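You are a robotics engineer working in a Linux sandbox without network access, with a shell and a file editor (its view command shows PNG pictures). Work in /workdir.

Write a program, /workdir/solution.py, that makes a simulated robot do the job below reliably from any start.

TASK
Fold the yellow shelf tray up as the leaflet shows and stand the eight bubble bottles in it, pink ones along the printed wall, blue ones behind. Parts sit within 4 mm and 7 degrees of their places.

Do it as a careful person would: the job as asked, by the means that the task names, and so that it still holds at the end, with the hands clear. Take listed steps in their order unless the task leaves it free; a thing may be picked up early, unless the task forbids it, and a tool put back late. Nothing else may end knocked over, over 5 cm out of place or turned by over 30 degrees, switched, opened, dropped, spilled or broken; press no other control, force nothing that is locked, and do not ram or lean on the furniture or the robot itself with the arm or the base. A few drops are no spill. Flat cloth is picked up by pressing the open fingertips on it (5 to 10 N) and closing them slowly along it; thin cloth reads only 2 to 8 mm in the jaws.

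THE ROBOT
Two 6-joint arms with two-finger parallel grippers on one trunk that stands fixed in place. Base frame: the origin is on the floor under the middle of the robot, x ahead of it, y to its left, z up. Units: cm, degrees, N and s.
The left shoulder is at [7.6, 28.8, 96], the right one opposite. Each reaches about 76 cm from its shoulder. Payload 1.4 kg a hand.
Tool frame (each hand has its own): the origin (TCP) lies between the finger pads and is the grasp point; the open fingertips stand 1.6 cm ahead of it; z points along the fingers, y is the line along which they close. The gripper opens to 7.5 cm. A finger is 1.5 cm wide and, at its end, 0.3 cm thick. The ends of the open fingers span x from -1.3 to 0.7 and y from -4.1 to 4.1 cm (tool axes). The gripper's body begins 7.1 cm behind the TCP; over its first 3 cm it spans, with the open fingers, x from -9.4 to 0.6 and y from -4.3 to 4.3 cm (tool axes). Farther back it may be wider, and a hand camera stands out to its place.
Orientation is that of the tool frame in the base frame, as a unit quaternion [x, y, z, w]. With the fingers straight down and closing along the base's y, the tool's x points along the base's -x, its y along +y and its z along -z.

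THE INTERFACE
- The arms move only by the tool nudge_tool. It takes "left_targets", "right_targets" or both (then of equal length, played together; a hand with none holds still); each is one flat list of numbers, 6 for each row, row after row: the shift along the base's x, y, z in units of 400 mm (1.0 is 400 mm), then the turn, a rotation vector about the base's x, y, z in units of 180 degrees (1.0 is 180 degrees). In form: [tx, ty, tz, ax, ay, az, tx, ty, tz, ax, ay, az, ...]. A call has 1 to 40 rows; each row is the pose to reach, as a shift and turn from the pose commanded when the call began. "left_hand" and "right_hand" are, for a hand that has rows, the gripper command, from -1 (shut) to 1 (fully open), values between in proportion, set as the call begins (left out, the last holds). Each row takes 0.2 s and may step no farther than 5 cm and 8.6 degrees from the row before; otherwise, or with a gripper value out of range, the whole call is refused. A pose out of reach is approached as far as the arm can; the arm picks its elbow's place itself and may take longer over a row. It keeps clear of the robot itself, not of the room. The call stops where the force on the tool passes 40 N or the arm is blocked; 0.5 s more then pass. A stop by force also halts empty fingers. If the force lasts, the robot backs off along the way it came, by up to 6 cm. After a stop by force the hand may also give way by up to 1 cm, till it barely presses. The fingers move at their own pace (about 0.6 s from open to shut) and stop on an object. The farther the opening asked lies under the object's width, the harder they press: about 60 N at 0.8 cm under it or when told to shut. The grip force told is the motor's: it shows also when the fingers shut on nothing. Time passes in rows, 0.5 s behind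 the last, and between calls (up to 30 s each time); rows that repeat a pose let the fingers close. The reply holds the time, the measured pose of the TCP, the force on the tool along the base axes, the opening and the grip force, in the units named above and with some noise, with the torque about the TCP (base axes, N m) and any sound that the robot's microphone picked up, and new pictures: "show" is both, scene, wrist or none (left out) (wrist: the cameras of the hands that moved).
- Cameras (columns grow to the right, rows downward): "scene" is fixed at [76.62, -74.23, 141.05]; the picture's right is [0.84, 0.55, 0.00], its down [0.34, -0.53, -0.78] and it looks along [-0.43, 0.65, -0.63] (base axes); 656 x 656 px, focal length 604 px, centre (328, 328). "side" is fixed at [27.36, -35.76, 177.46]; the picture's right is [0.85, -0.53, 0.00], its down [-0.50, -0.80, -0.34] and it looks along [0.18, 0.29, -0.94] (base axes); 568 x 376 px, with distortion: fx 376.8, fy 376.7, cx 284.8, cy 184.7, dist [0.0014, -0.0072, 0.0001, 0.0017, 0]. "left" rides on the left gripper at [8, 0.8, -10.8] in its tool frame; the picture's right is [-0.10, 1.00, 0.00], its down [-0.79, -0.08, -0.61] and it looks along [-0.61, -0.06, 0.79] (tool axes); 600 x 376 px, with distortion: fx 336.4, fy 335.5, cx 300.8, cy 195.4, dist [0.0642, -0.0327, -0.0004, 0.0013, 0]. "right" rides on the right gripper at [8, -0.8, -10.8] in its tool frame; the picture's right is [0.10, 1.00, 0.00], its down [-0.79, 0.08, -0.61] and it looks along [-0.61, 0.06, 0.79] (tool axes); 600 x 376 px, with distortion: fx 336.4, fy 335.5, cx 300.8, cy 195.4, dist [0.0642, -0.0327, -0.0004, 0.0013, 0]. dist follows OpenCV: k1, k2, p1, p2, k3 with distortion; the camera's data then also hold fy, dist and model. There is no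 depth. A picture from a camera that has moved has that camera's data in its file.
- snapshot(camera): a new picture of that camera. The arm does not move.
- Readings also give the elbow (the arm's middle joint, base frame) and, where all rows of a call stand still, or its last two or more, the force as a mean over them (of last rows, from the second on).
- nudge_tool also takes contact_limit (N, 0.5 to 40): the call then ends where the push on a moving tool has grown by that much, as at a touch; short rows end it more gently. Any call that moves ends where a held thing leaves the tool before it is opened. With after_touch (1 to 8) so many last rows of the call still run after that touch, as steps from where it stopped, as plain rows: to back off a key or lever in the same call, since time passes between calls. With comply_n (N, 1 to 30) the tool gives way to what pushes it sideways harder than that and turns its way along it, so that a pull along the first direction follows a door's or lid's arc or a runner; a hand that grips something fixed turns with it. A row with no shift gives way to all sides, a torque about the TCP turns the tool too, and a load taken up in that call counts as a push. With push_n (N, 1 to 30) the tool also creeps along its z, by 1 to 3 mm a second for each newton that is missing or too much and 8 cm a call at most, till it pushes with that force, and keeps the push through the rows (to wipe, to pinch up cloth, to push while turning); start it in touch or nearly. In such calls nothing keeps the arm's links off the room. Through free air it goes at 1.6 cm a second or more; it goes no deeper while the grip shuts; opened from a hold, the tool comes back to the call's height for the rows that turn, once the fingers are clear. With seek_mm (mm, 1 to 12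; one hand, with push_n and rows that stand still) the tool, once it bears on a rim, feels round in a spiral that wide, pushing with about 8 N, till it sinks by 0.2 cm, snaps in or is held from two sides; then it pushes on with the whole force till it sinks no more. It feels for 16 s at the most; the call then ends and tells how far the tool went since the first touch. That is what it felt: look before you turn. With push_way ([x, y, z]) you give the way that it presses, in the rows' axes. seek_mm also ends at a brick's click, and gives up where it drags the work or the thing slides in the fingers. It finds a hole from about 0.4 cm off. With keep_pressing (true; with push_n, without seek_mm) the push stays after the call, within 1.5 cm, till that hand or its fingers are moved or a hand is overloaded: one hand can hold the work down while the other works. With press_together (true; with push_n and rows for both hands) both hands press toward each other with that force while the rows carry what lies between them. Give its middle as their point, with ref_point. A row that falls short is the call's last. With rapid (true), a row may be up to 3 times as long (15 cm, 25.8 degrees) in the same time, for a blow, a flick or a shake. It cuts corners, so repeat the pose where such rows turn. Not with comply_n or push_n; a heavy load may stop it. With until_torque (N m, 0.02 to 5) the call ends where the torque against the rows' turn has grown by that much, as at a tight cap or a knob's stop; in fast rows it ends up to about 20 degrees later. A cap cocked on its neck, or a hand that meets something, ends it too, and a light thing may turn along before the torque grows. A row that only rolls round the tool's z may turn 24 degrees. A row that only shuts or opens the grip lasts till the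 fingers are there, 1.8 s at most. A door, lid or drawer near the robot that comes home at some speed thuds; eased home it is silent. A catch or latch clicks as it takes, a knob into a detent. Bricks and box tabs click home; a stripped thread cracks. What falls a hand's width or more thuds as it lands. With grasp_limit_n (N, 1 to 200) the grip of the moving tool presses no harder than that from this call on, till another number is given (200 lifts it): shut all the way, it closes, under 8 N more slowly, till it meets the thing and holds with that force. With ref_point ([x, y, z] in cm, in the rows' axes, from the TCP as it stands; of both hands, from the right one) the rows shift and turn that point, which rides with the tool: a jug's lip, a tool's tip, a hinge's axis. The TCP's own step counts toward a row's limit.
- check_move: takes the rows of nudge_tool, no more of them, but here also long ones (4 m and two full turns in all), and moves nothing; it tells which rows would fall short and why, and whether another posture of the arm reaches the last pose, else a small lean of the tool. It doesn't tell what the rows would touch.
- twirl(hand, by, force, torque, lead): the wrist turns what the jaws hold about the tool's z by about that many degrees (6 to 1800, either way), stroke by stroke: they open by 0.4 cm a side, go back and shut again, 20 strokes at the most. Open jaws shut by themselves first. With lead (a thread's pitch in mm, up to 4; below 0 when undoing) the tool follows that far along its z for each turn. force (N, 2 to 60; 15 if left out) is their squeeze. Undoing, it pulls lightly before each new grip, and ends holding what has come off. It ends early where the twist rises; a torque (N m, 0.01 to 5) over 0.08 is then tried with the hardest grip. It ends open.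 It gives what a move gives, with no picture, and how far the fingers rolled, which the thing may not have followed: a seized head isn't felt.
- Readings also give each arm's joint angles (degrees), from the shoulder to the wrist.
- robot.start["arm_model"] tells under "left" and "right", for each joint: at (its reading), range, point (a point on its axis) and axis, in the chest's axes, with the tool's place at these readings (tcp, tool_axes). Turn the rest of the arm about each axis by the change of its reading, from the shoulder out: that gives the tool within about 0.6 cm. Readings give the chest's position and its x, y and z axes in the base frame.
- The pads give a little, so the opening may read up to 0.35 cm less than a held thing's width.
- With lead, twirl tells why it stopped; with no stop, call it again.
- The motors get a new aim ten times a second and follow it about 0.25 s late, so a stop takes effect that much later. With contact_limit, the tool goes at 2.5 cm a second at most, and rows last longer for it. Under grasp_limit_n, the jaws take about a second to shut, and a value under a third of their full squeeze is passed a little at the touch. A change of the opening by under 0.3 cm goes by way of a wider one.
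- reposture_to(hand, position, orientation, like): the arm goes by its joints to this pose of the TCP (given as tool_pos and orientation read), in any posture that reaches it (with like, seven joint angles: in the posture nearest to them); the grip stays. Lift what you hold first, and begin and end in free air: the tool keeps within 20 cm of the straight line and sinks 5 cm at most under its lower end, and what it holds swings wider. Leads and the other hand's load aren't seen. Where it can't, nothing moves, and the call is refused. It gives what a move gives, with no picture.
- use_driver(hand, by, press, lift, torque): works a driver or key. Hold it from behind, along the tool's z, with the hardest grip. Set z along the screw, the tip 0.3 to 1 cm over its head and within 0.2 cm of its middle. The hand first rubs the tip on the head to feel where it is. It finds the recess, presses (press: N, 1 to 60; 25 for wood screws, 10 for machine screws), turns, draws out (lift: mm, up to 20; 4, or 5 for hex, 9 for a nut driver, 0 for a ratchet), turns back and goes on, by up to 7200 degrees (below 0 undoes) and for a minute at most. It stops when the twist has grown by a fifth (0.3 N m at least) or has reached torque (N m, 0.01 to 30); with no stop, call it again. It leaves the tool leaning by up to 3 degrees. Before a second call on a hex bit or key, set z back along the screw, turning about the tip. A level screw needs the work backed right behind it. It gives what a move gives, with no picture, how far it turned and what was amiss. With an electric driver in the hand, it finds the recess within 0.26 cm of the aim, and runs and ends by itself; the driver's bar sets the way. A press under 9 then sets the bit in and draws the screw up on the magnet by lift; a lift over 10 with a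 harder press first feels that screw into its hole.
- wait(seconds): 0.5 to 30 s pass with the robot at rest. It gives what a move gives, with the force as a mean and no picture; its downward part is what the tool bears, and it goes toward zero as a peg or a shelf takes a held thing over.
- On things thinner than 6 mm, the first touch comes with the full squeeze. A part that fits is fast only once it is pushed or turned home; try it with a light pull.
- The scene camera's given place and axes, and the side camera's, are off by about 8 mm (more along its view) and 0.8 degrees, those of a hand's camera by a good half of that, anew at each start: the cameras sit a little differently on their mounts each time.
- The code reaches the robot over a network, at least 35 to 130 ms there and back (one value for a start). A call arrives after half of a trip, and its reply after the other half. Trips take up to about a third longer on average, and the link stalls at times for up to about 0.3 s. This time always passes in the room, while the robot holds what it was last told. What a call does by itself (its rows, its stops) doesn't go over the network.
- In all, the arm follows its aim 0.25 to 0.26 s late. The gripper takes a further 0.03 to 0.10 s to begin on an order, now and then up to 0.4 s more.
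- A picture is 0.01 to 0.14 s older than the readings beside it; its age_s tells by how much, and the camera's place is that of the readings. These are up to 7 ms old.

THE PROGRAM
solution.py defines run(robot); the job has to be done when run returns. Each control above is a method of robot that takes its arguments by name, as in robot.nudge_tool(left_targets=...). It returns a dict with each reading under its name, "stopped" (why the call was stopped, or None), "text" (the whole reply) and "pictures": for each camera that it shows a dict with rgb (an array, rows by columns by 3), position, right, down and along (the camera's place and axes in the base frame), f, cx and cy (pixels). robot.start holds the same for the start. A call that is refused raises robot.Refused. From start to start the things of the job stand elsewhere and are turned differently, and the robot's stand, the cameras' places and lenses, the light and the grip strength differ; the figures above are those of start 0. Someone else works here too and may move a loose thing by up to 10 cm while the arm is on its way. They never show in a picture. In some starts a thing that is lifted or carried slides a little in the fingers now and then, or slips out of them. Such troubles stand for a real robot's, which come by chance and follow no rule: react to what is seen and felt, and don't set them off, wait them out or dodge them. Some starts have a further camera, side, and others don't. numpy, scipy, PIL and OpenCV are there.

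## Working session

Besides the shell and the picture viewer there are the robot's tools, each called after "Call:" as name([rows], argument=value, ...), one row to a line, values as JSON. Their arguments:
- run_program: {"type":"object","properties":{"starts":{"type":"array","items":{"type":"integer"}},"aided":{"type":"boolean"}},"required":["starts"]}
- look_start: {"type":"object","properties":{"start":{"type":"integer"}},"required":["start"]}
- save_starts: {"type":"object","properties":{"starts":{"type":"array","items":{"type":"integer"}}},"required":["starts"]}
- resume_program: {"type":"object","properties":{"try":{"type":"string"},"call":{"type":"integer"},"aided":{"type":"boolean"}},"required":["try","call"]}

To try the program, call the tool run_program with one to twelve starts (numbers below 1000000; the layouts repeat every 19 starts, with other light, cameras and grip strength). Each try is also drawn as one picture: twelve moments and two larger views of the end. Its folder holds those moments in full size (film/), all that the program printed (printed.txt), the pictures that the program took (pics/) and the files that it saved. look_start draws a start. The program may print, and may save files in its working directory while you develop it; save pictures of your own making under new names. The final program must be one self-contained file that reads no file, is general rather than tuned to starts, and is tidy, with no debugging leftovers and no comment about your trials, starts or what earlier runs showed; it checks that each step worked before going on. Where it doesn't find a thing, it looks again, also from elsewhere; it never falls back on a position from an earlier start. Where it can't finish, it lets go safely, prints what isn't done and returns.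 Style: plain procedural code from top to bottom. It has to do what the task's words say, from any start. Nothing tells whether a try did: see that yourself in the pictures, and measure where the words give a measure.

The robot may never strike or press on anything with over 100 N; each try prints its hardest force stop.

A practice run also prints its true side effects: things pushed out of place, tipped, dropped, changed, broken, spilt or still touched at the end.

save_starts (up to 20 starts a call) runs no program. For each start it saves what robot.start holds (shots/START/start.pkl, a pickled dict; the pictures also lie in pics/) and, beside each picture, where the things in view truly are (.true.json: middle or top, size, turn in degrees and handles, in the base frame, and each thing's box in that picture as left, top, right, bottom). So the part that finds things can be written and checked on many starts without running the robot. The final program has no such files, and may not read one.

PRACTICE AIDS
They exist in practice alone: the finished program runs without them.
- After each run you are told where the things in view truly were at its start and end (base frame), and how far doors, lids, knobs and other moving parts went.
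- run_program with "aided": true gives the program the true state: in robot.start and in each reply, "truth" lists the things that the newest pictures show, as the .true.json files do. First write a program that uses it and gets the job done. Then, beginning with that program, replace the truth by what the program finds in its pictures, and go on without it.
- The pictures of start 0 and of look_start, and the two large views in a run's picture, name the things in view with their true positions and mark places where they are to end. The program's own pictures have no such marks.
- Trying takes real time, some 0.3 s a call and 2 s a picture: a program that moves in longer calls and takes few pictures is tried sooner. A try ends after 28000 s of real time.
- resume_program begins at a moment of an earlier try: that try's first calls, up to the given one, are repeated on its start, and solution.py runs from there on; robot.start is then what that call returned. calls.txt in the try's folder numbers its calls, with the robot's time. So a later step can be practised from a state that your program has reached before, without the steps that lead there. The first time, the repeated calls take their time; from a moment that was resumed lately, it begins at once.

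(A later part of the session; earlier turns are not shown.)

View /workdir/pics/all1.png

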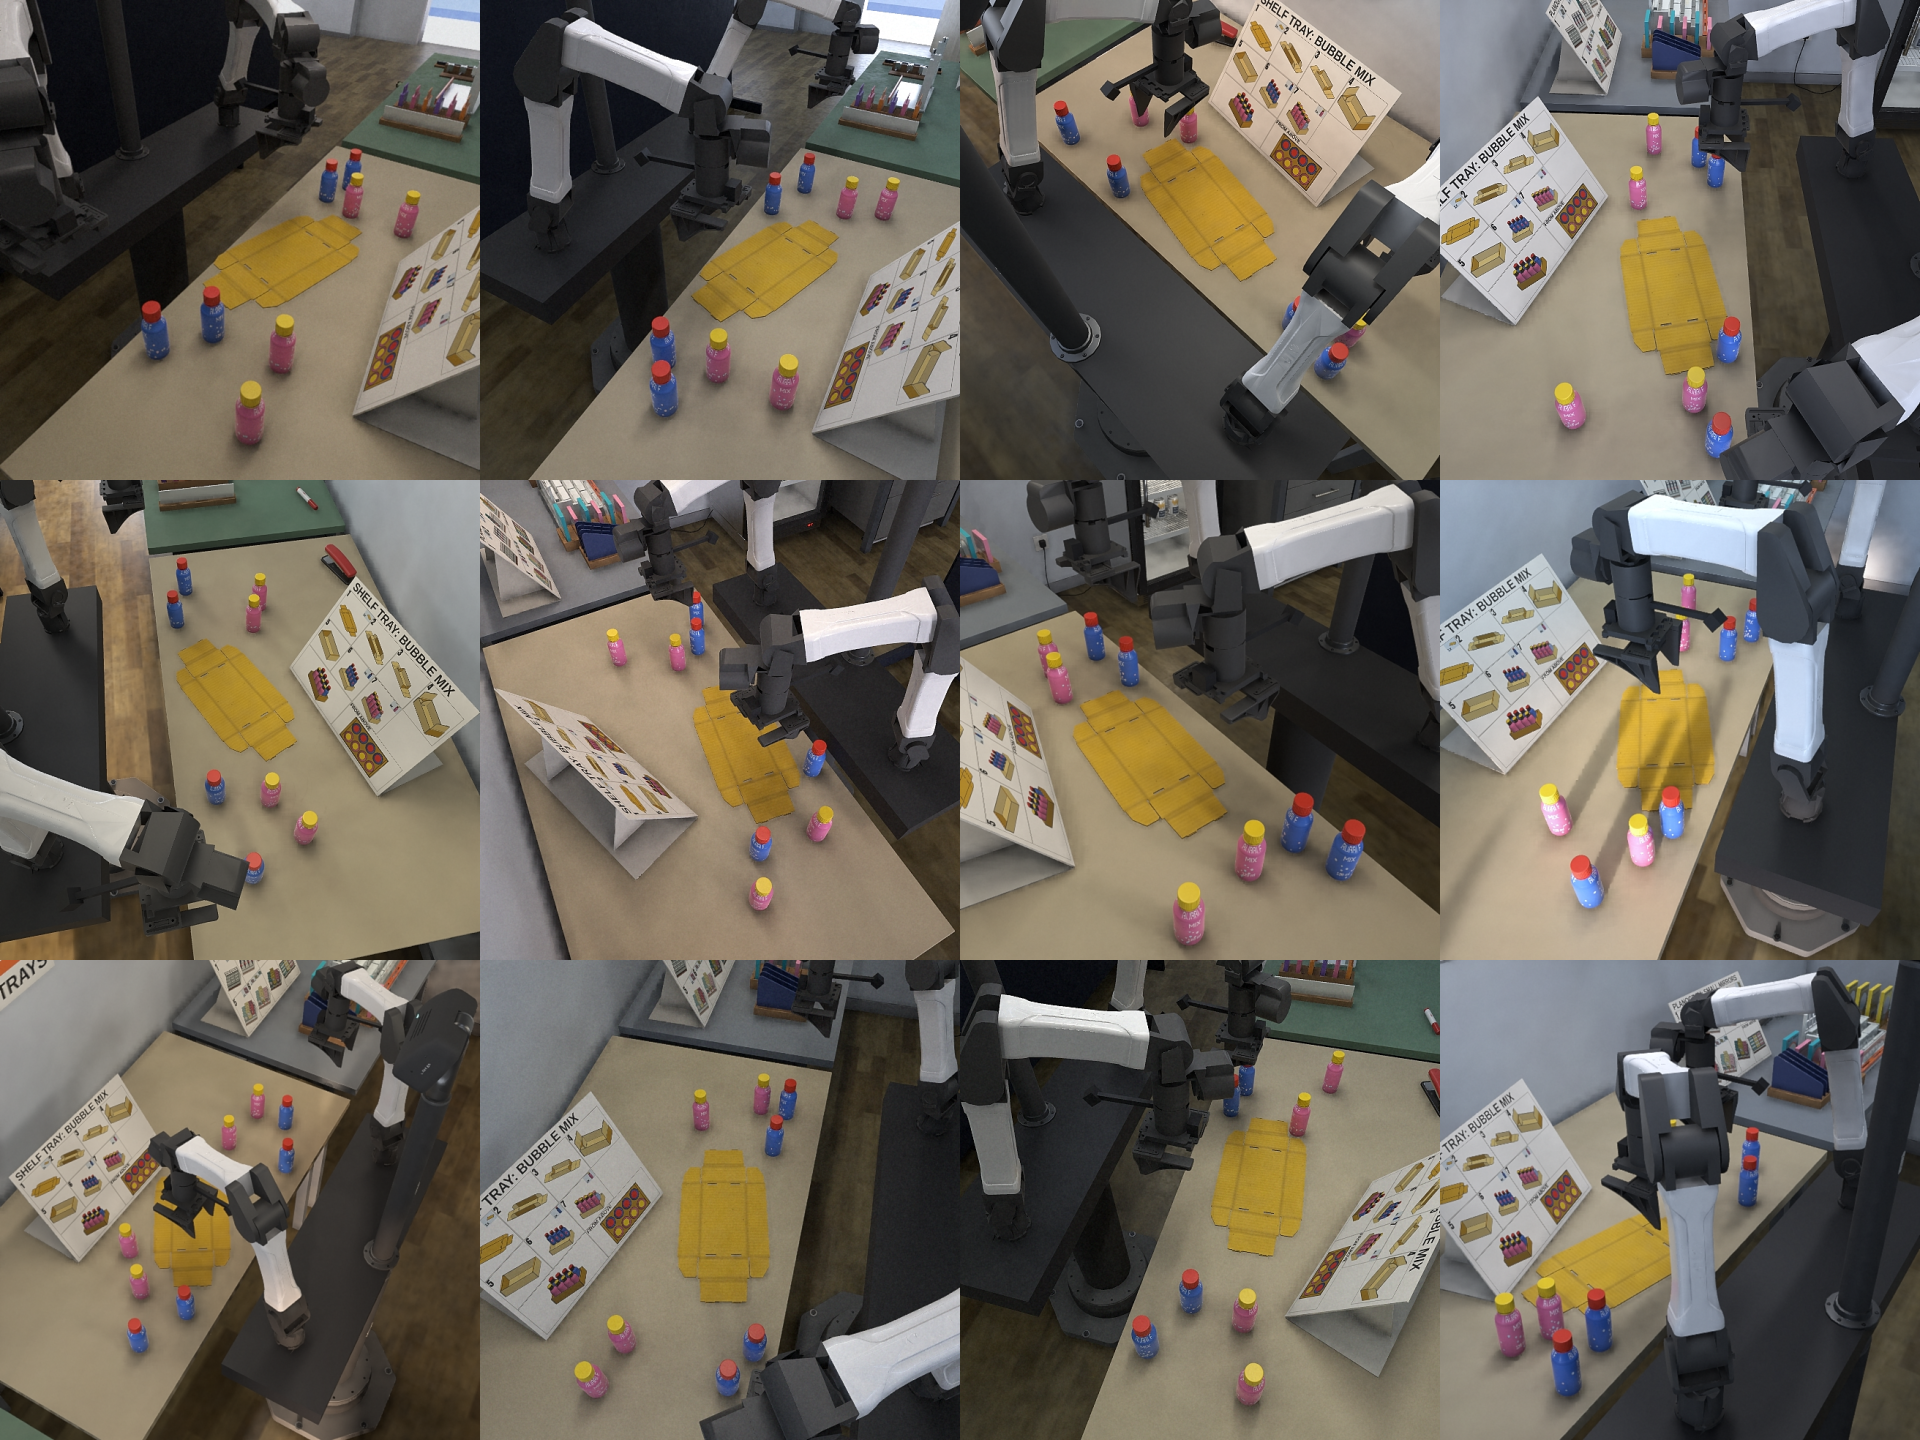

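View /workdir/pics/all2.png

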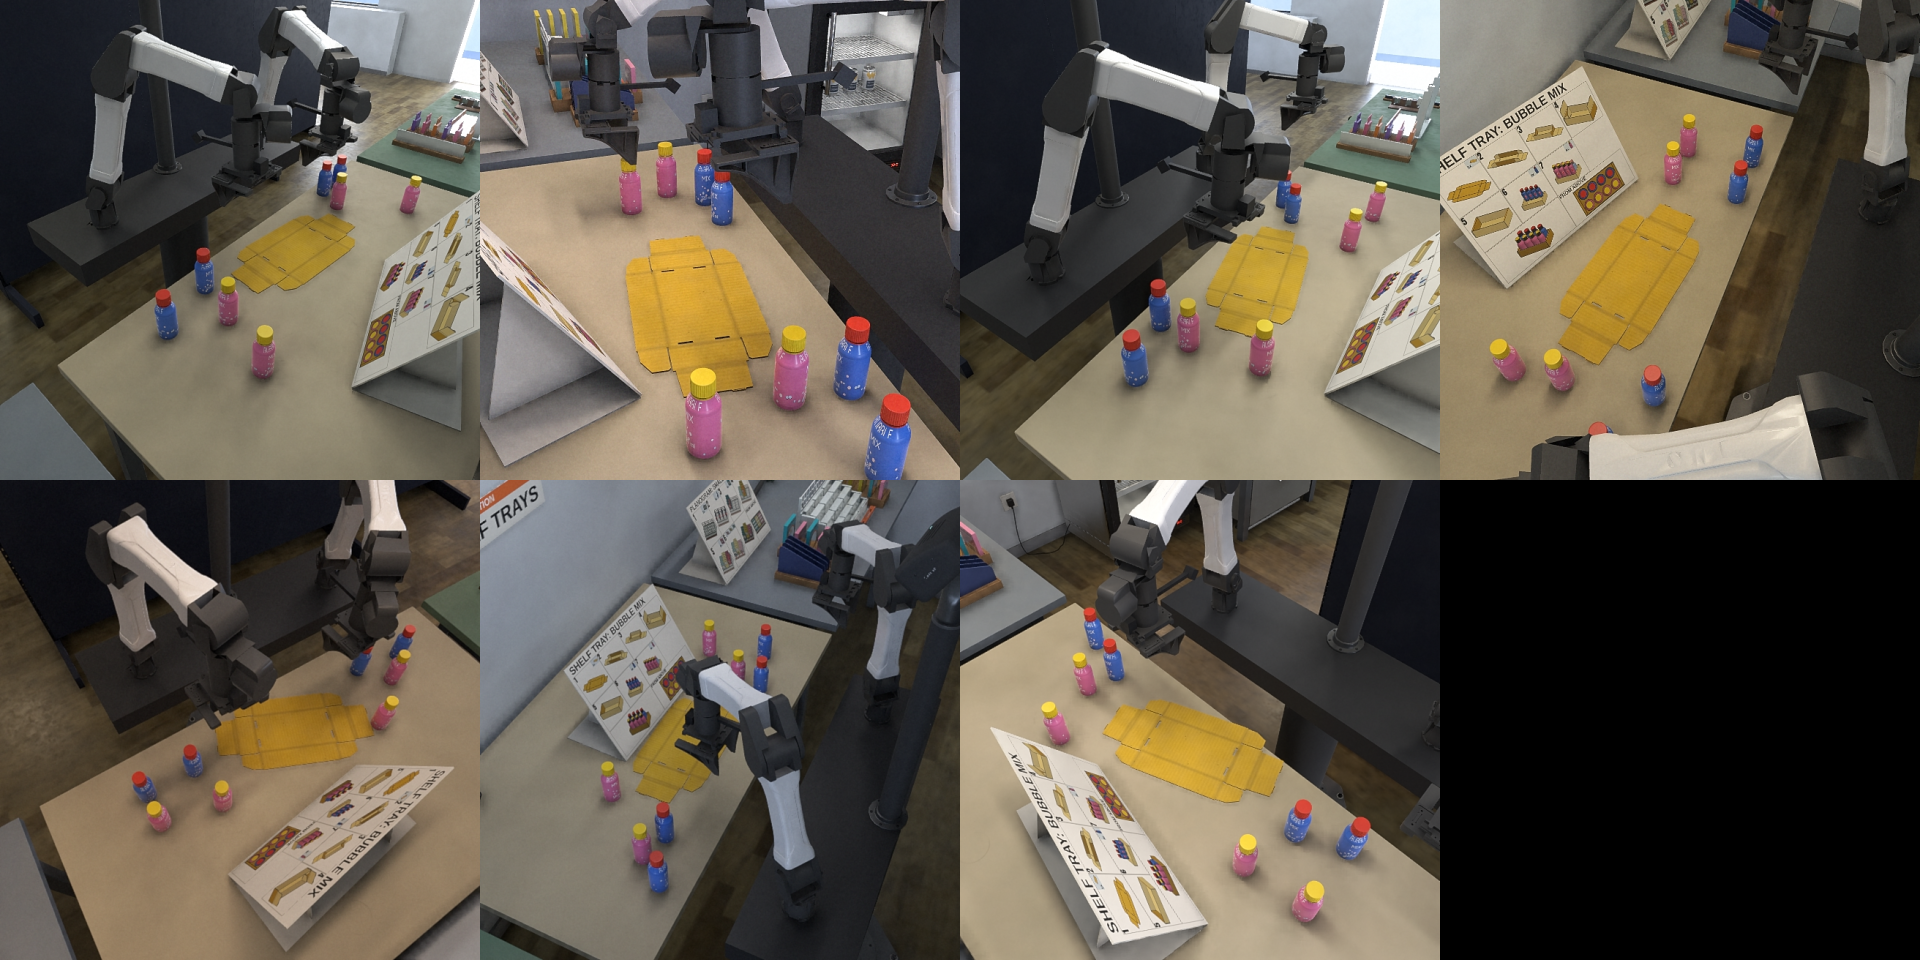

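View /workdir/pics/s0_left.png

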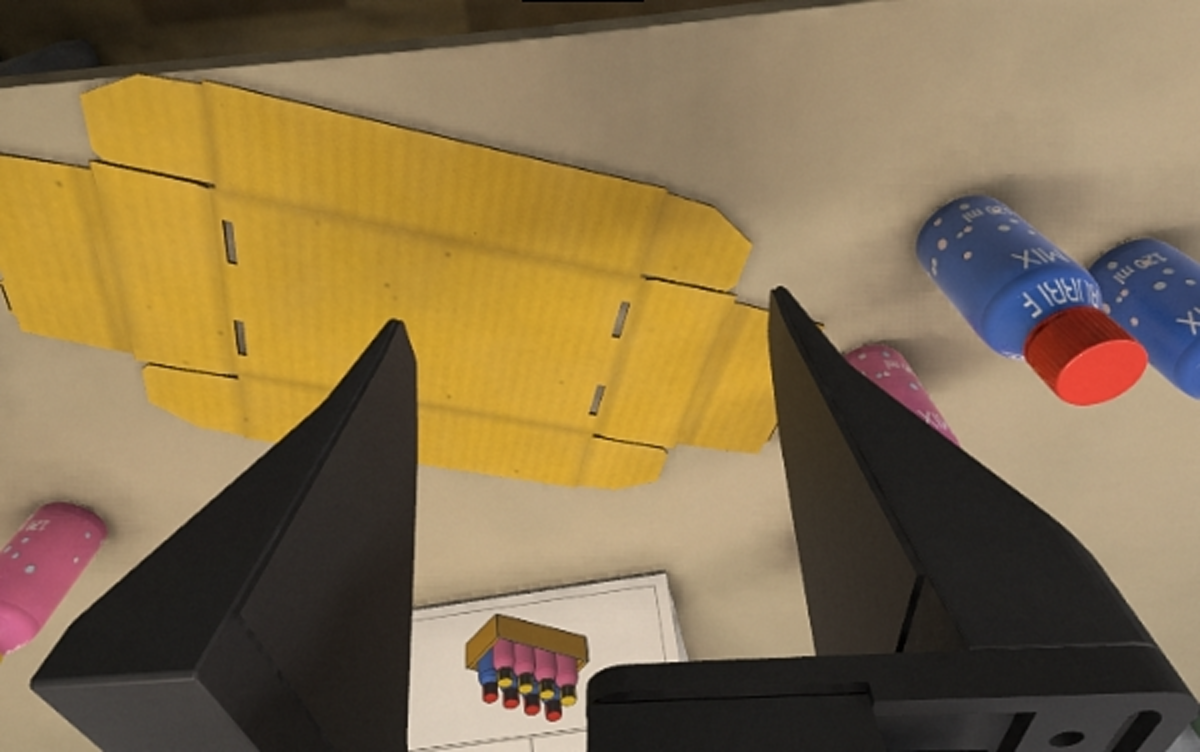

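View /workdir/pics/s0_side.png

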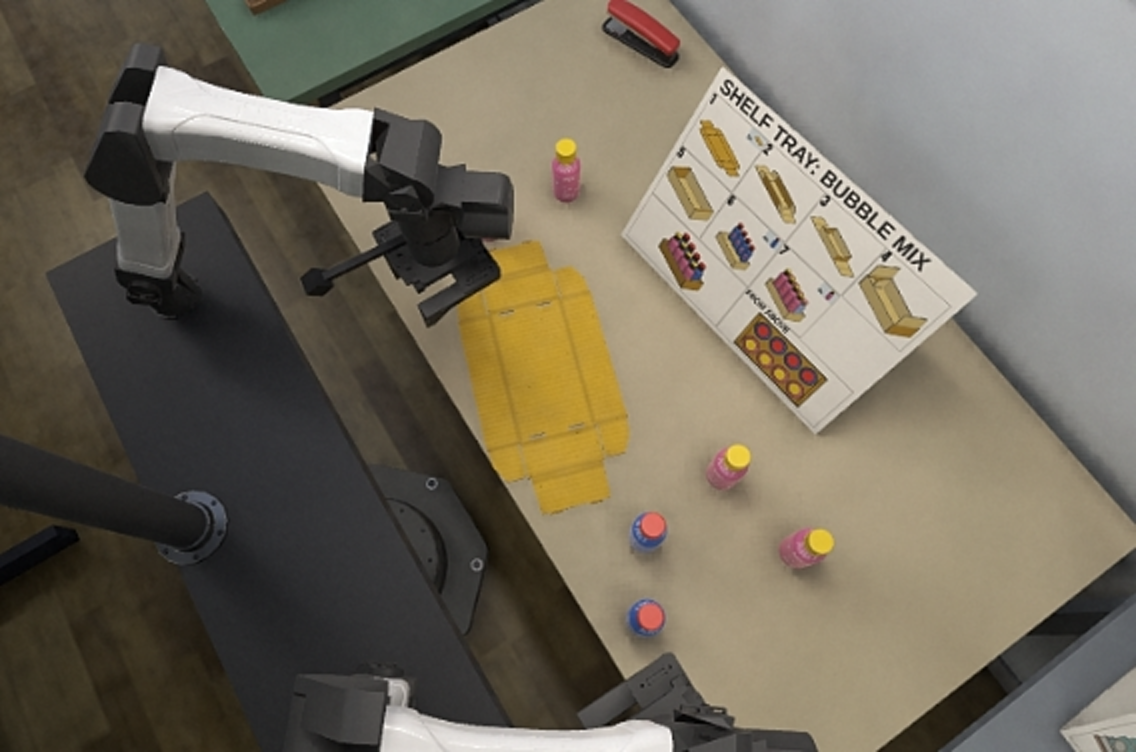

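```bash
cd /workdir; python3 -c "
import json,glob
T={}
for s in [17,10,0]:
  T={}
  for f in glob.glob(f'/workdir/shots/{s}/pics/*.true.json'):
        for t in json.load(open(f))['things']:
            if 'bottle' not in t['name']: T[t['name']]=t
  for t in T.values(): print(t)
"
mkdir -p dev
cat > dev/base.py <<'EOF'
import numpy as np, cv2, pickle
from scipy.spatial.transform import Rotation as Rot
HANDS=('left','right')
class S: pass
def init(robot):
    S.robot=robot; S.last=robot.start
    S.cmd={h:(np.array(robot.start[h+'_tool_pos'],float),Rot.from_quat(robot.start[h+'_orientation'])) for h in HANDS}
    S.n=0
def pose(h): return np.array(S.last[h+'_tool_pos'],float),Rot.from_quat(S.last[h+'_orientation'])
def frame(z,y):
    z=np.array(z,float); z/=np.linalg.norm(z); y=np.array(y,float); y-=z*(y@z); y/=np.linalg.norm(y)
    return Rot.from_matrix(np.column_stack([np.cross(y,z),y,z]))
DOWN=frame([0,0,-1],[0,1,0])
def interp(a,b,t):
    return a[0]+(b[0]-a[0])*t, Rot.from_rotvec((b[1]*a[1].inv()).as_rotvec()*t)*a[1]
def nsteps(a,b,step=3.,turn=7.):
    return max(1,int(np.ceil(np.linalg.norm(b[0]-a[0])/step)),int(np.ceil(np.degrees((b[1]*a[1].inv()).magnitude())/turn)))
def play(paths,**kw):
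    n=max(len(p) for p in paths.values())
    paths={h:list(p)+[p[-1]]*(n-len(p)) for h,p in paths.items()}
    show=kw.pop('show',None)
    for i in range(0,n,40):
        a=dict(kw)
        for h,p in paths.items():
            p0,R0=S.cmd[h]; rows=[]
            for q,R in p[i:i+40]:
                rows+=list((q-p0)/40)+list((R*R0.inv()).as_rotvec()/np.pi)
            a[h+'_targets']=[float(v) for v in rows]
        if show and i+40>=n: a['show']=show
        r=S.robot.nudge_tool(**a); S.last=r
        for h,p in paths.items(): S.cmd[h]=p[i:i+40][-1]
        if r['stopped']:
            print('STOP',r['stopped']); 
            for h in paths: S.cmd[h]=pose(h)
            break
    return r
def go(step=3.,turn=7.,hold=0,**kw):
    t={h:kw.pop(h) for h in HANDS if h in kw}
    t={h:(np.array(v[0],float),v[1]) for h,v in t.items()}
    n=max(nsteps(S.cmd[h],t[h],step,turn) for h in t)
    return play({h:[interp(S.cmd[h],t[h],(i+1)/n) for i in range(n)]+[t[h]]*hold for h in t},**kw)
def rep(tag=''):
    for h in HANDS:
        p,R=pose(h); c=S.cmd[h]
        print(tag,h,'pos',p,'err',np.round(p-c[0],2),'rot',np.round(np.degrees((R*c[1].inv()).as_rotvec()),1),'F',S.last[h+'_force'],'gap',S.last[h+'_finger_gap'],'q',S.last[h+'_joint angles'])
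EOF
cat dev/base.py > solution.py; cat >> solution.py <<'EOF'
def run(robot):
    init(robot)
    go(left=([30,35,102],DOWN),right=([30,-20,102],DOWN)); rep()
    Ry=lambda a: Rot.from_euler('y',a,degrees=True)
    Rz=lambda a: Rot.from_euler('z',a,degrees=True)
    r=go(right=([50,-8,98],Ry(-20)*DOWN),show='both'); rep(); print(r['text'])
    r=go(right=([58,-8,100],Ry(-25)*DOWN),show='wrist'); rep()
    r=go(right=([58,4,100],Ry(-25)*DOWN),show='wrist'); rep()
    r=go(right=([58,-18,100],Ry(-25)*DOWN),show='wrist'); rep()
    r=go(right=([45,-2,98],Ry(0)*DOWN),show='wrist'); rep()
    r=go(right=([40,-2,95],Ry(20)*DOWN),show='both'); rep()
    r=go(right=([40,-2,95],Ry(20)*DOWN),right_hand=-1,hold=3,show='both'); rep()
    print(r.get('truth'))
EOF
```

```text
{'name': 'yellow shelf tray', 'centre': [51.9, -10.3, 74.1], 'size': [21.0, 10.9, 0.3], 'yaw': -89.0, 'tilt': 0, 'foot_top_z': [74.0, 74.3], 'box': [96, 183, 284, 267]}
{'name': 'yellow shelf tray left front ear', 'centre': [43.9, 2.1, 74.1], 'handles': [[44.2, 4.0, 74.1]], 'moves': 'turns', 'axis': [1.0, 0.02, 0.0], 'pivot': [43.7, -0.2, 74.1], 'now': -0.0, 'shut_open': [90.0, 0.0], 'box': [250, 147, 303, 182]}
{'name': 'yellow shelf tray left inner wall', 'centre': [51.5, 8.2, 74.1], 'handles': [[51.5, 9.8, 74.1]], 'moves': 'turns', 'axis': [1.0, 0.02, 0.0], 'pivot': [51.6, 5.8, 74.1], 'now': -0.0, 'shut_open': [90.0, 0.0], 'box': [312, 174, 362, 242]}
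{'name': 'yellow shelf tray left wall top', 'centre': [51.6, 5.5, 74.1], 'moves': 'turns', 'axis': [1.0, 0.02, 0.0], 'pivot': [51.6, 5.1, 74.1], 'now': -0.0, 'shut_open': [90.0, 0.0], 'box': [306, 178, 324, 243]}
{'name': 'yellow shelf tray left outer wall', 'centre': [51.6, 2.7, 74.1], 'moves': 'turns', 'axis': [1.0, 0.02, 0.0], 'pivot': [51.7, 0.2, 74.1], 'now': 0.0, 'shut_open': [90.0, 0.0], 'box': [264, 177, 321, 249]}
{'name': 'yellow shelf tray front wall', 'centre': [43.9, -10.4, 74.1], 'moves': 'turns', 'axis': [-0.02, 1.0, 0.0], 'pivot': [46.4, -10.4, 74.1], 'now': -0.0, 'shut_open': [90.0, 0.0], 'box': [74, 147, 262, 209]}
{'name': 'yellow shelf tray left back ear', 'centre': [59.4, 2.4, 74.1], 'handles': [[59.0, 4.3, 74.1]], 'moves': 'turns', 'axis': [1.0, 0.02, 0.0], 'pivot': [59.6, 0.0, 74.1], 'now': 0.0, 'shut_open': [90.0, 0.0], 'box': [283, 246, 322, 271]}
{'name': 'yellow shelf tray back wall', 'centre': [59.8, -10.1, 74.1], 'moves': 'turns', 'axis': [0.02, -1.0, 0.0], 'pivot': [57.3, -10.2, 74.1], 'now': -0.0, 'shut_open': [90.0, 0.0], 'box': [141, 249, 290, 279]}
{'name': 'yellow shelf tray', 'centre': [49.1, 4.1, 74.1], 'size': [21.0, 10.9, 0.3], 'yaw': -86.0, 'tilt': 0, 'foot_top_z': [74.0, 74.3], 'box': [77, 135, 289, 248]}
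{'name': 'yellow shelf tray left front ear', 'centre': [40.4, 16.1, 74.1], 'handles': [[40.7, 18.0, 74.1]], 'moves': 'turns', 'axis': [1.0, 0.08, 0.0], 'pivot': [40.4, 13.7, 74.1], 'now': -0.0, 'shut_open': [90.0, 0.0], 'box': [242, 89, 303, 135]}
{'name': 'yellow shelf tray left wall top', 'centre': [47.9, 19.9, 74.1], 'moves': 'turns', 'axis': [1.0, 0.08, 0.0], 'pivot': [48.0, 19.5, 74.1], 'now': -0.0, 'shut_open': [90.0, 0.0], 'box': [307, 125, 333, 202]}
{'name': 'yellow shelf tray left inner wall', 'centre': [47.7, 22.6, 74.1], 'handles': [[47.6, 24.2, 74.1]], 'moves': 'turns', 'axis': [1.0, 0.08, 0.0], 'pivot': [47.9, 20.2, 74.1], 'now': -0.0, 'shut_open': [90.0, 0.0], 'box': [313, 116, 373, 201]}
{'name': 'yellow shelf tray left outer wall', 'centre': [48.1, 17.1, 74.1], 'moves': 'turns', 'axis': [1.0, 0.08, 0.0], 'pivot': [48.3, 14.6, 74.1], 'now': 0.0, 'shut_open': [90.0, 0.0], 'box': [261, 123, 329, 212]}
{'name': 'yellow shelf tray front wall', 'centre': [41.2, 3.5, 74.1], 'moves': 'turns', 'axis': [-0.08, 1.0, 0.0], 'pivot': [43.7, 3.7, 74.1], 'now': -0.0, 'shut_open': [90.0, 0.0], 'box': [48, 91, 258, 182]}
{'name': 'yellow shelf tray right front ear', 'centre': [42.3, -9.0, 74.1], 'handles': [[42.9, -10.8, 74.1]], 'moves': 'turns', 'axis': [-1.0, -0.08, 0.0], 'pivot': [41.9, -6.6, 74.1], 'now': 0.0, 'shut_open': [90.0, 0.0], 'box': [17, 146, 78, 190]}
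{'name': 'yellow shelf tray left back ear', 'centre': [55.9, 17.2, 74.1], 'handles': [[55.4, 19.1, 74.1]], 'moves': 'turns', 'axis': [1.0, 0.08, 0.0], 'pivot': [56.3, 14.9, 74.1], 'now': 0.0, 'shut_open': [90.0, 0.0], 'box': [288, 206, 332, 239]}
{'name': 'yellow shelf tray', 'centre': [44.0, -1.8, 74.1], 'size': [21.0, 10.9, 0.3], 'yaw': -108.0, 'tilt': 0, 'foot_top_z': [74.0, 74.3], 'box': [105, 93, 323, 218]}
{'name': 'yellow shelf tray front wall', 'centre': [36.5, 0.7, 74.1], 'moves': 'turns', 'axis': [0.31, 0.95, 0.0], 'pivot': [38.8, -0.1, 74.1], 'now': -0.0, 'shut_open': [90.0, 0.0], 'box': [101, 40, 334, 139]}
{'name': 'yellow shelf tray left front ear', 'centre': [40.6, 12.5, 74.1], 'handles': [[41.5, 14.2, 74.1]], 'moves': 'turns', 'axis': [0.95, -0.31, 0.0], 'pivot': [39.6, 10.4, 74.1], 'now': -0.0, 'shut_open': [90.0, 0.0], 'box': [320, 96, 377, 146]}
{'name': 'yellow shelf tray left outer wall', 'centre': [48.1, 10.5, 74.1], 'moves': 'turns', 'axis': [0.95, -0.31, 0.0], 'pivot': [47.3, 8.2, 74.1], 'now': 0.0, 'shut_open': [90.0, 0.0], 'box': [299, 139, 369, 224]}
{'name': 'yellow shelf tray left wall top', 'centre': [49.0, 13.2, 74.1], 'moves': 'turns', 'axis': [0.95, -0.31, 0.0], 'pivot': [48.8, 12.8, 74.1], 'now': -0.0, 'shut_open': [90.0, 0.0], 'box': [338, 150, 372, 222]}
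{'name': 'yellow shelf tray left inner wall', 'centre': [49.8, 15.8, 74.1], 'handles': [[50.3, 17.3, 74.1]], 'moves': 'turns', 'axis': [0.95, -0.31, 0.0], 'pivot': [49.1, 13.5, 74.1], 'now': -0.0, 'shut_open': [90.0, 0.0], 'box': [343, 151, 413, 227]}
{'name': 'yellow shelf tray right front ear', 'centre': [32.7, -11.3, 74.1], 'handles': [[32.5, -13.2, 74.1]], 'moves': 'turns', 'axis': [-0.95, 0.31, 0.0], 'pivot': [33.2, -9.0, 74.1], 'now': 0.0, 'shut_open': [90.0, 0.0], 'box': [40, 36, 108, 92]}
{'name': 'yellow shelf tray back wall', 'centre': [51.5, -4.3, 74.1], 'moves': 'turns', 'axis': [-0.31, -0.95, 0.0], 'pivot': [49.2, -3.5, 74.1], 'now': -0.0, 'shut_open': [90.0, 0.0], 'box': [119, 187, 297, 244]}
```

Call:
run_program(starts=[0], aided=true)

```text
start 0: the program ran to its end; ended at 13 s after 8 calls; force stops 0; side effects: none; picture: runs/002_start0/film.png
truly, at the start (base frame, cm): yellow shelf tray middle [44.0, -1.8, 74.1], turned -108.0 degrees; small bubble bottle middle [41.3, 25.5, 79.9], turned 4.0 degrees; small bubble bottle middle [42.9, -30.2, 79.9], turned 167.0 degrees; small bubble bottle middle [44.5, 34.3, 79.9], turned 35.0 degrees; small bubble bottle middle [36.6, -38.7, 79.9], turned 72.0 degrees; small bubble bottle middle [56.8, -29.0, 79.9], turned 7.0 degrees; small bubble bottle middle [49.6, 22.2, 79.9], turned -28.0 degrees; small bubble bottle middle [58.8, -42.8, 79.9], turned 13.0 degrees; small bubble bottle middle [63.6, 21.7, 79.9], turned 69.0 degrees; yellow shelf tray front wall middle [36.5, 0.7, 74.1], turned to -0.0 degrees (shut 90.0, open 0.0); yellow shelf tray left front ear middle [40.6, 12.5, 74.1], turned to -0.0 degrees (shut 90.0, open 0.0); yellow shelf tray left outer wall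 middle [48.1, 10.5, 74.1], turned to 0.0 degrees (shut 90.0, open 0.0); yellow shelf tray left wall top middle [49.0, 13.2, 74.1], turned to -0.0 degrees (shut 90.0, open 0.0); yellow shelf tray left inner wall middle [49.8, 15.8, 74.1], turned to -0.0 degrees (shut 90.0, open 0.0); yellow shelf tray right front ear middle [32.7, -11.3, 74.1], turned to 0.0 degrees (shut 90.0, open 0.0); yellow shelf tray back wall middle [51.5, -4.3, 74.1], turned to -0.0 degrees (shut 90.0, open 0.0)
truly, at the end (base frame, cm): yellow shelf tray middle [44.0, -1.8, 74.1], turned -108.0 degrees; small bubble bottle middle [41.3, 25.5, 79.9], turned 4.0 degrees; small bubble bottle middle [42.9, -30.2, 79.9], turned 167.0 degrees; small bubble bottle middle [44.5, 34.3, 79.9], turned 35.0 degrees; small bubble bottle middle [36.6, -38.7, 79.9], turned 72.0 degrees; small bubble bottle middle [56.8, -29.0, 79.9], turned 7.0 degrees; small bubble bottle middle [49.6, 22.2, 79.9], turned -28.0 degrees; small bubble bottle middle [58.8, -42.8, 79.9], turned 13.0 degrees; small bubble bottle middle [63.6, 21.7, 79.9], turned 69.0 degrees; yellow shelf tray right outer wall middle [39.9, -14.2, 74.1], turned to 0.0 degrees (shut 90.0, open 0.0); yellow shelf tray right wall top middle [39.0, -16.8, 74.1], turned to -0.0 degrees (shut 90.0, open 0.0); yellow shelf tray right inner wall middle [38.2, -19.4, 74.1], turned to -0.0 degrees (shut 90.0, open 0.0); yellow shelf tray right front ear middle [32.7, -11.3, 74.1], turned to 0.0 degrees (shut 90.0, open 0.0); yellow shelf tray right back ear middle [47.4, -16.2, 74.1], turned to -0.0 degrees (shut 90.0, open 0.0); yellow shelf tray front wall middle [36.5, 0.7, 74.1], turned to -0.0 degrees (shut 90.0, open 0.0); yellow shelf tray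 back wall middle [51.5, -4.3, 74.1], turned to -0.0 degrees (shut 90.0, open 0.0)
truly, parts that move: yellow shelf tray front wall turns from 90 (shut) to 0 (open) degrees: -0 at the start, -0 to -0 on the way, -0 at the end; yellow shelf tray left front ear turns from 90 (shut) to 0 (open) degrees: -0 at the start, -0 to -0 on the way, -0 at the end; yellow shelf tray left outer wall turns from 90 (shut) to 0 (open) degrees: 0 at the start, 0 to 0 on the way, 0 at the end; yellow shelf tray left wall top turns from 90 (shut) to 0 (open) degrees: -0 at the start, -0 to -0 on the way, -0 at the end; yellow shelf tray left inner wall turns from 90 (shut) to 0 (open) degrees: -0 at the start, -0 to -0 on the way, -0 at the end; yellow shelf tray right front ear turns from 90 (shut) to 0 (open) degrees: 0 at the start, 0 to 0 on the way, 0 at the end; yellow shelf tray back wall turns from 90 (shut) to 0 (open) degrees: -0 at the start, -0 to -0 on the way, -0 at the end; yellow shelf tray right inner wall turns from 90 (shut) to 0 (open) degrees: -0 at the start, -0 to -0 on the way, -0 at the end
e': [4.3, 4.3, 11.8], 'yaw': 4.0, 'tilt': 0, 'foot_top_z': [74.0, 85.8]}, {'name': 'small bubble bottle', 'centre': [42.9, -30.2, 79.9], 'size': [4.3, 4.3, 11.8], 'yaw': 167.0, 'tilt': 0, 'foot_top_z': [74.0, 85.8]}, {'name': 'small bubble bottle', 'centre': [44.5, 34.3, 79.9], 'size': [4.3, 4.3, 11.8], 'yaw': 35.0, 'tilt': 0, 'foot_top_z': [74.0, 85.8]}, {'name': 'small bubble bottle', 'centre': [36.6, -38.7, 79.9], 'size': [4.3, 4.3, 11.8], 'yaw': 72.0, 'tilt': 0, 'foot_top_z': [74.0, 85.8]}, {'name': 'small bubble bottle', 'centre': [56.8, -29.0, 79.9], 'size': [4.3, 4.3, 11.8], 'yaw': 7.0, 'tilt': 0, 'foot_top_z': [74.0, 85.8]}, {'name': 'small bubble bottle', 'centre': [49.6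, 22.2, 79.9], 'size': [4.3, 4.3, 11.8], 'yaw': -28.0, 'tilt': 0, 'foot_top_z': [74.0, 85.8]}, {'name': 'small bubble bottle', 'centre': [58.8, -42.8, 79.9], 'size': [4.3, 4.3, 11.8], 'yaw': 13.0, 'tilt': 0, 'foot_top_z': [74.0, 85.8]}, {'name': 'small bubble bottle', 'centre': [63.6, 21.7, 79.9], 'size': [4.3, 4.3, 11.8], 'yaw': 69.0, 'tilt': 0, 'foot_top_z': [74.0, 85.8]}, {'name': 'yellow shelf tray right outer wall', 'centre': [39.9, -14.2, 74.1], 'moves': 'turns', 'axis': [-0.95, 0.31, 0.0], 'pivot': [40.7, -11.8, 74.1], 'now': 0.0, 'shut_open': [90.0, 0.0]}, {'name': 'yellow shelf tray right wall top', 'centre': [39.0, -16.8, 74.1], 'moves': 'turns', 'axis': [-0.95, 0.31, 0.0], 'pivot': [39.1, -16.5, 74.1], 'now': -0.0, 'shut_open': [90.0, 0.0]}, {'name': 'yellow shelf tray right inner wall', 'centre': [38.2, -19.4, 74.1], 'handles': [[37.7, -20.9, 74.1]], 'moves': 'turns', 'axis': [-0.95, 0.31, 0.0], 'pivot': [38.9, -17.1, 74.1], 'now': -0.0, 'shut_open': [90.0, 0.0]}, {'name': 'yellow shelf tray right front ear', 'centre': [32.7, -11.3, 74.1], 'handles': [[32.5, -13.2, 74.1]], 'moves': 'turns', 'axis': [-0.95, 0.31, 0.0], 'pivot': [33.2, -9.0, 74.1], 'now': 0.0, 'shut_open': [90.0, 0.0]}, {'name': 'yellow shelf tray right back ear', 'centre': [47.4, -16.2, 74.1], 'handles': [[46.5, -17.9, 74.1]], 'moves': 'turns', 'axis': [-0.95, 0.31, 0.0], 'pivot': [48.4, -14.0, 74.1], 'now': -0.0, 'shut_open': [90.0, 0.0]}, {'name': 'yellow shelf tray front wall', 'centre': [36.5, 0.7, 74.1], 'moves': 'turns', 'axis': [0.31, 0.95, 0.0], 'pivot': [38.8, -0.1, 74.1], 'now': -0.0, 'shut_open': [90.0, 0.0]}, {'name': 'yellow shelf tray back wall', 'centre': [51.5, -4.3, 74.1], 'moves': 'turns', 'axis': [-0.31, -0.95, 0.0], 'pivot': [49.2, -3.5, 74.1], 'now': -0.0, 'shut_open': [90.0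, 0.0]}]
```

```bash
cd /workdir; ls -R runs/002_start0; cut -c1-400 runs/002_start0/printed.txt; cat runs/002_start0/calls.txt | cut -c1-200
```

```text
runs/002_start0:
calls.txt
film
film.png
pics
printed.txt
solution.py

runs/002_start0/film:
00_0s.png
01_0s.png
02_5s.png
03_5s.png
04_10s.png
05_10s.png
06_11s.png
07_11s.png
08_13s.png
09_13s.png
10_13s.png
11_13s.png

runs/002_start0/pics:
000_left.json
000_left.png
000_right.json
000_right.png
000_scene.json
000_scene.png
000_side.json
000_side.png
002_right.json
002_right.png
002_scene.json
002_scene.png
003_right.json
003_right.png
004_right.json
004_right.png
005_right.json
005_right.png
006_right.json
006_right.png
008_right.json
008_right.png
008_scene.json
008_scene.png
009_right.json
009_right.png
009_scene.json
009_scene.png
 left pos [ 30.09  34.9  101.98] err [ 0.09 -0.1  -0.02] rot [ 0.3 -0.6  1.3] F [-1.7, -0.3, -1.1] gap 7.5 q [-9.8, 3.9, 0.0, 91.4, 84.2, 90.2, -8.5]
 right pos [ 30.13 -19.92 101.94] err [ 0.13  0.08 -0.06] rot [ 0.5 -0.5  1. ] F [-1.2, -1.3, -0.7] gap 7.5 q [19.5, 6.7, 0.0, 88.4, 84.3, 89.7, 18.5]
 left pos [ 29.96  35.   102.09] err [-0.04  0.    0.09] rot [ 0.2 -0.2  0.5] F [-1.5, -0.6, -1.0] gap 7.5 q [-10.0, 3.9, 0.0, 91.3, 84.7, 90.2, -9.5]
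 right pos [50.31 -7.62 98.16] err [0.31 0.38 0.16] rot [ 1.1 -1.   0.4] F [-1.4, -1.4, -1.8] gap 7.5 q [27.4, 48.3, 0.0, 35.4, 77.0, 98.4, 25.8]
clock: 4.8
left_tool_pos: [29.96, 35.0, 102.09]
left_orientation: [-0.004, 1.0, 0.002, 0.002]
left_force: [-1.5, -0.6, -1.0]
left_torque: [0.01, -0.03, 0.03]
left_finger_gap: 7.5
left_grasp_force: 0.0
left_joint angles: [-10.0, 3.9, 0.0, 91.3, 84.7, 90.2, -9.5]
left_elbow: [9.7, 30.7, 122.29]
right_tool_pos: [50.31, -7.62, 98.16]
right_orientation: [-0.002, 0.983, 0.01, 0.182]
right_force: [-1.4, -1.4, -1.8]
right_torque: [0.01, 0.04, 0.03]
right_finger_gap: 7.5
right_grasp_force: 0.0
right_joint angles: [27.4, 48.3, 0.0, 35.4, 77.0, 98.4, 25.8]
right_elbow: [25.29, -20.0, 113.58]
right joints allow a turn about the tool's z of: [90.0, -150.0]
chest position: [-0.01, 0.0, 95.99]
chest axes: [[1.0, 0.0, -0.0001], [0.0, 1.0, 0.0], [0.0001, 0.0, 1.0]]
 left pos [ 29.96  35.   102.1 ] err [-0.04  0.    0.1 ] rot [ 0.2 -0.2  0.5] F [-0.5, -0.5, -1.2] gap 7.5 q [-10.0, 3.9, 0.0, 91.3, 84.7, 90.2, -9.5]
 right pos [53.65 -6.85 99.23] err [-4.35  1.15 -0.77] rot [ 3.3 -1.7 -0.2] F [-0.5, 0.3, 0.6] gap 7.5 q [26.7, 56.8, 0.0, 17.8, 79.8, 99.0, 25.6]
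 left pos [ 29.96  35.   102.1 ] err [-0.04  0.    0.1 ] rot [ 0.2 -0.2  0.5] F [-1.7, 0.2, -0.9] gap 7.5 q [-10.0, 3.9, 0.0, 91.2, 84.7, 90.2, -9.5]
 right pos [53.24 -6.81 98.34] err [ -4.76 -10.81  -1.66] rot [ 2.5 -0.1 -0. ] F [0.4, -0.5, -1.5] gap 7.5 q [27.0, 59.2, 0.0, 14.8, 82.3, 99.1, 25.6]
 left pos [ 29.97  35.   102.11] err [-0.03  0.    0.11] rot [ 0.2 -0.2  0.5] F [-0.5, -0.3, -0.7] gap 7.5 q [-10.0, 3.9, 0.0, 91.2, 84.7, 90.2, -9.5]
 right pos [ 51.56 -29.91  98.08] err [ -6.44 -11.91  -1.92] rot [-0.2  4.4 -1.1] F [3.3, 0.5, 0.2] gap 7.5 q [0.3, 32.7, 0.0, 62.1, 64.5, 90.8, 1.2]
 left pos [ 29.97  35.   102.11] err [-0.03  0.    0.11] rot [ 0.2 -0.2  0.5] F [-0.9, -0.1, -1.1] gap 7.5 q [-10.0, 3.9, 0.0, 91.2, 84.7, 90.2, -9.5]
 right pos [ 39.13 -13.78  96.54] err [ -5.87 -11.78  -1.46] rot [-0.1  2.4  0.8] F [-2.4, -0.8, -1.7] gap 7.5 q [23.1, 33.9, 0.0, 64.2, 84.1, 89.2, 22.3]
 left pos [ 29.97  35.   102.11] err [-0.03  0.    0.11] rot [ 0.2 -0.2  0.5] F [-0.8, -0.1, 0.0] gap 7.5 q [-10.0, 3.9, 0.0, 91.2, 84.7, 90.2, -9.5]
 right pos [ 37.62 -13.59  95.14] err [ -2.38 -11.59   0.14] rot [  0.4 -11.6  -0.2] F [-0.8, 0.4, 1.4] gap 7.5 q [23.0, 35.8, 0.0, 65.9, 85.8, 86.3, 22.8]
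 left pos [ 29.98  35.   102.12] err [-0.02  0.    0.12] rot [ 0.2 -0.2  0.5] F [-0.5, -0.5, -0.5] gap 7.5 q [-10.0, 3.9, 0.0, 91.2, 84.7, 90.2, -9.5]
 right pos [ 37.61 -13.46  95.06] err [ -2.39 -11.46   0.06] rot [  0.8 -11.3  -0.4] F [-1.3, -0.2, -1.4] gap 0.0 q [22.9, 36.1, 0.0, 65.8, 85.8, 85.9, 22.8]
[{'name': 'yellow shelf tray', 'centre': [44.0, -1.8, 74.1], 'size': [21.0, 10.9, 0.3], 'yaw': -108.0, 'tilt': 0, 'foot_top_z': [74.0, 74.3]}, {'name': 'small bubble bottle', 'centre': [41.3, 25.5, 79.9], 'size': [4.3, 4.3, 11.8], 'yaw': 4.0, 'tilt': 0, 'foot_top_z': [74.0, 85.8]}, {'name': 'small bubble bottle', 'centre': [42.9, -30.2, 79.9], 'size': [4.3, 4.3, 11.8], 'yaw': 167.0, 'tilt': 0, 'fo
1 2.6 s nudge_tool
2 4.8 s nudge_tool
3 5.5 s nudge_tool
4 6.3 s nudge_tool
5 8.5 s nudge_tool
6 10.5 s nudge_tool
7 11.4 s nudge_tool
8 13.4 s nudge_tool
```

View /workdir/runs/002_start0/film.png

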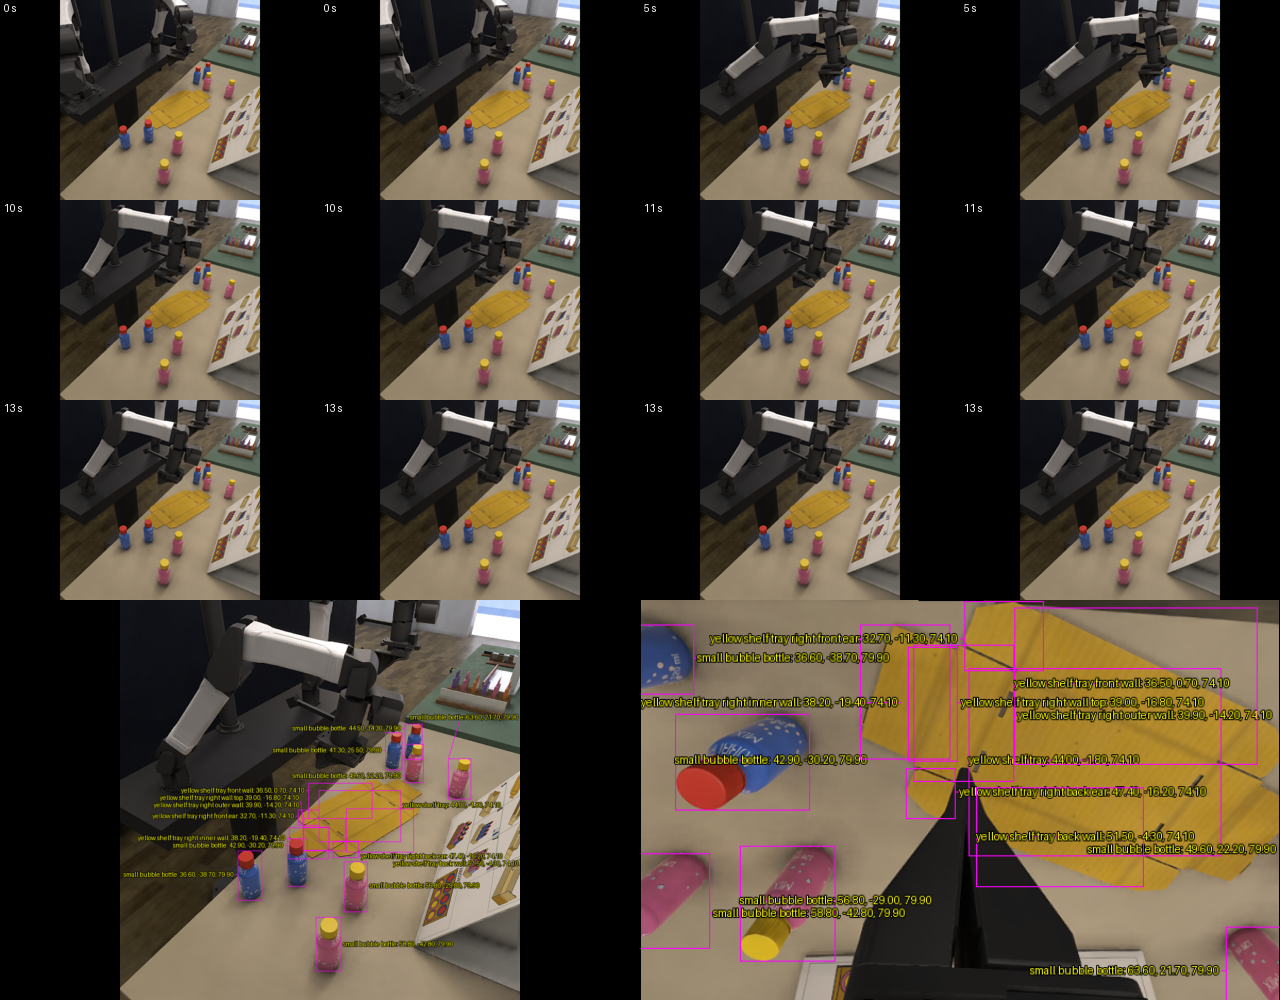

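```bash
cd /workdir; python3 -c "
import cv2,numpy as np,pickle
ims=[cv2.imread(f'runs/002_start0/pics/00{i}_right.png')[::-1,::-1] for i in (2,3,4,5)]
cv2.imwrite('pics/a.png',cv2.resize(np.vstack([np.hstack(ims[:2]),np.hstack(ims[2:])]),None,fx=1.5,fy=1.5,interpolation=cv2.INTER_CUBIC))
d=pickle.load(open('shots/2/start.pkl','rb'))
im=d['pictures']['scene']['rgb'][:,:,::-1]
cv2.imwrite('pics/b.png',cv2.resize(im[0:300,320:656],None,fx=4,fy=4,interpolation=cv2.INTER_CUBIC))
"
```

```text
(no output)
```

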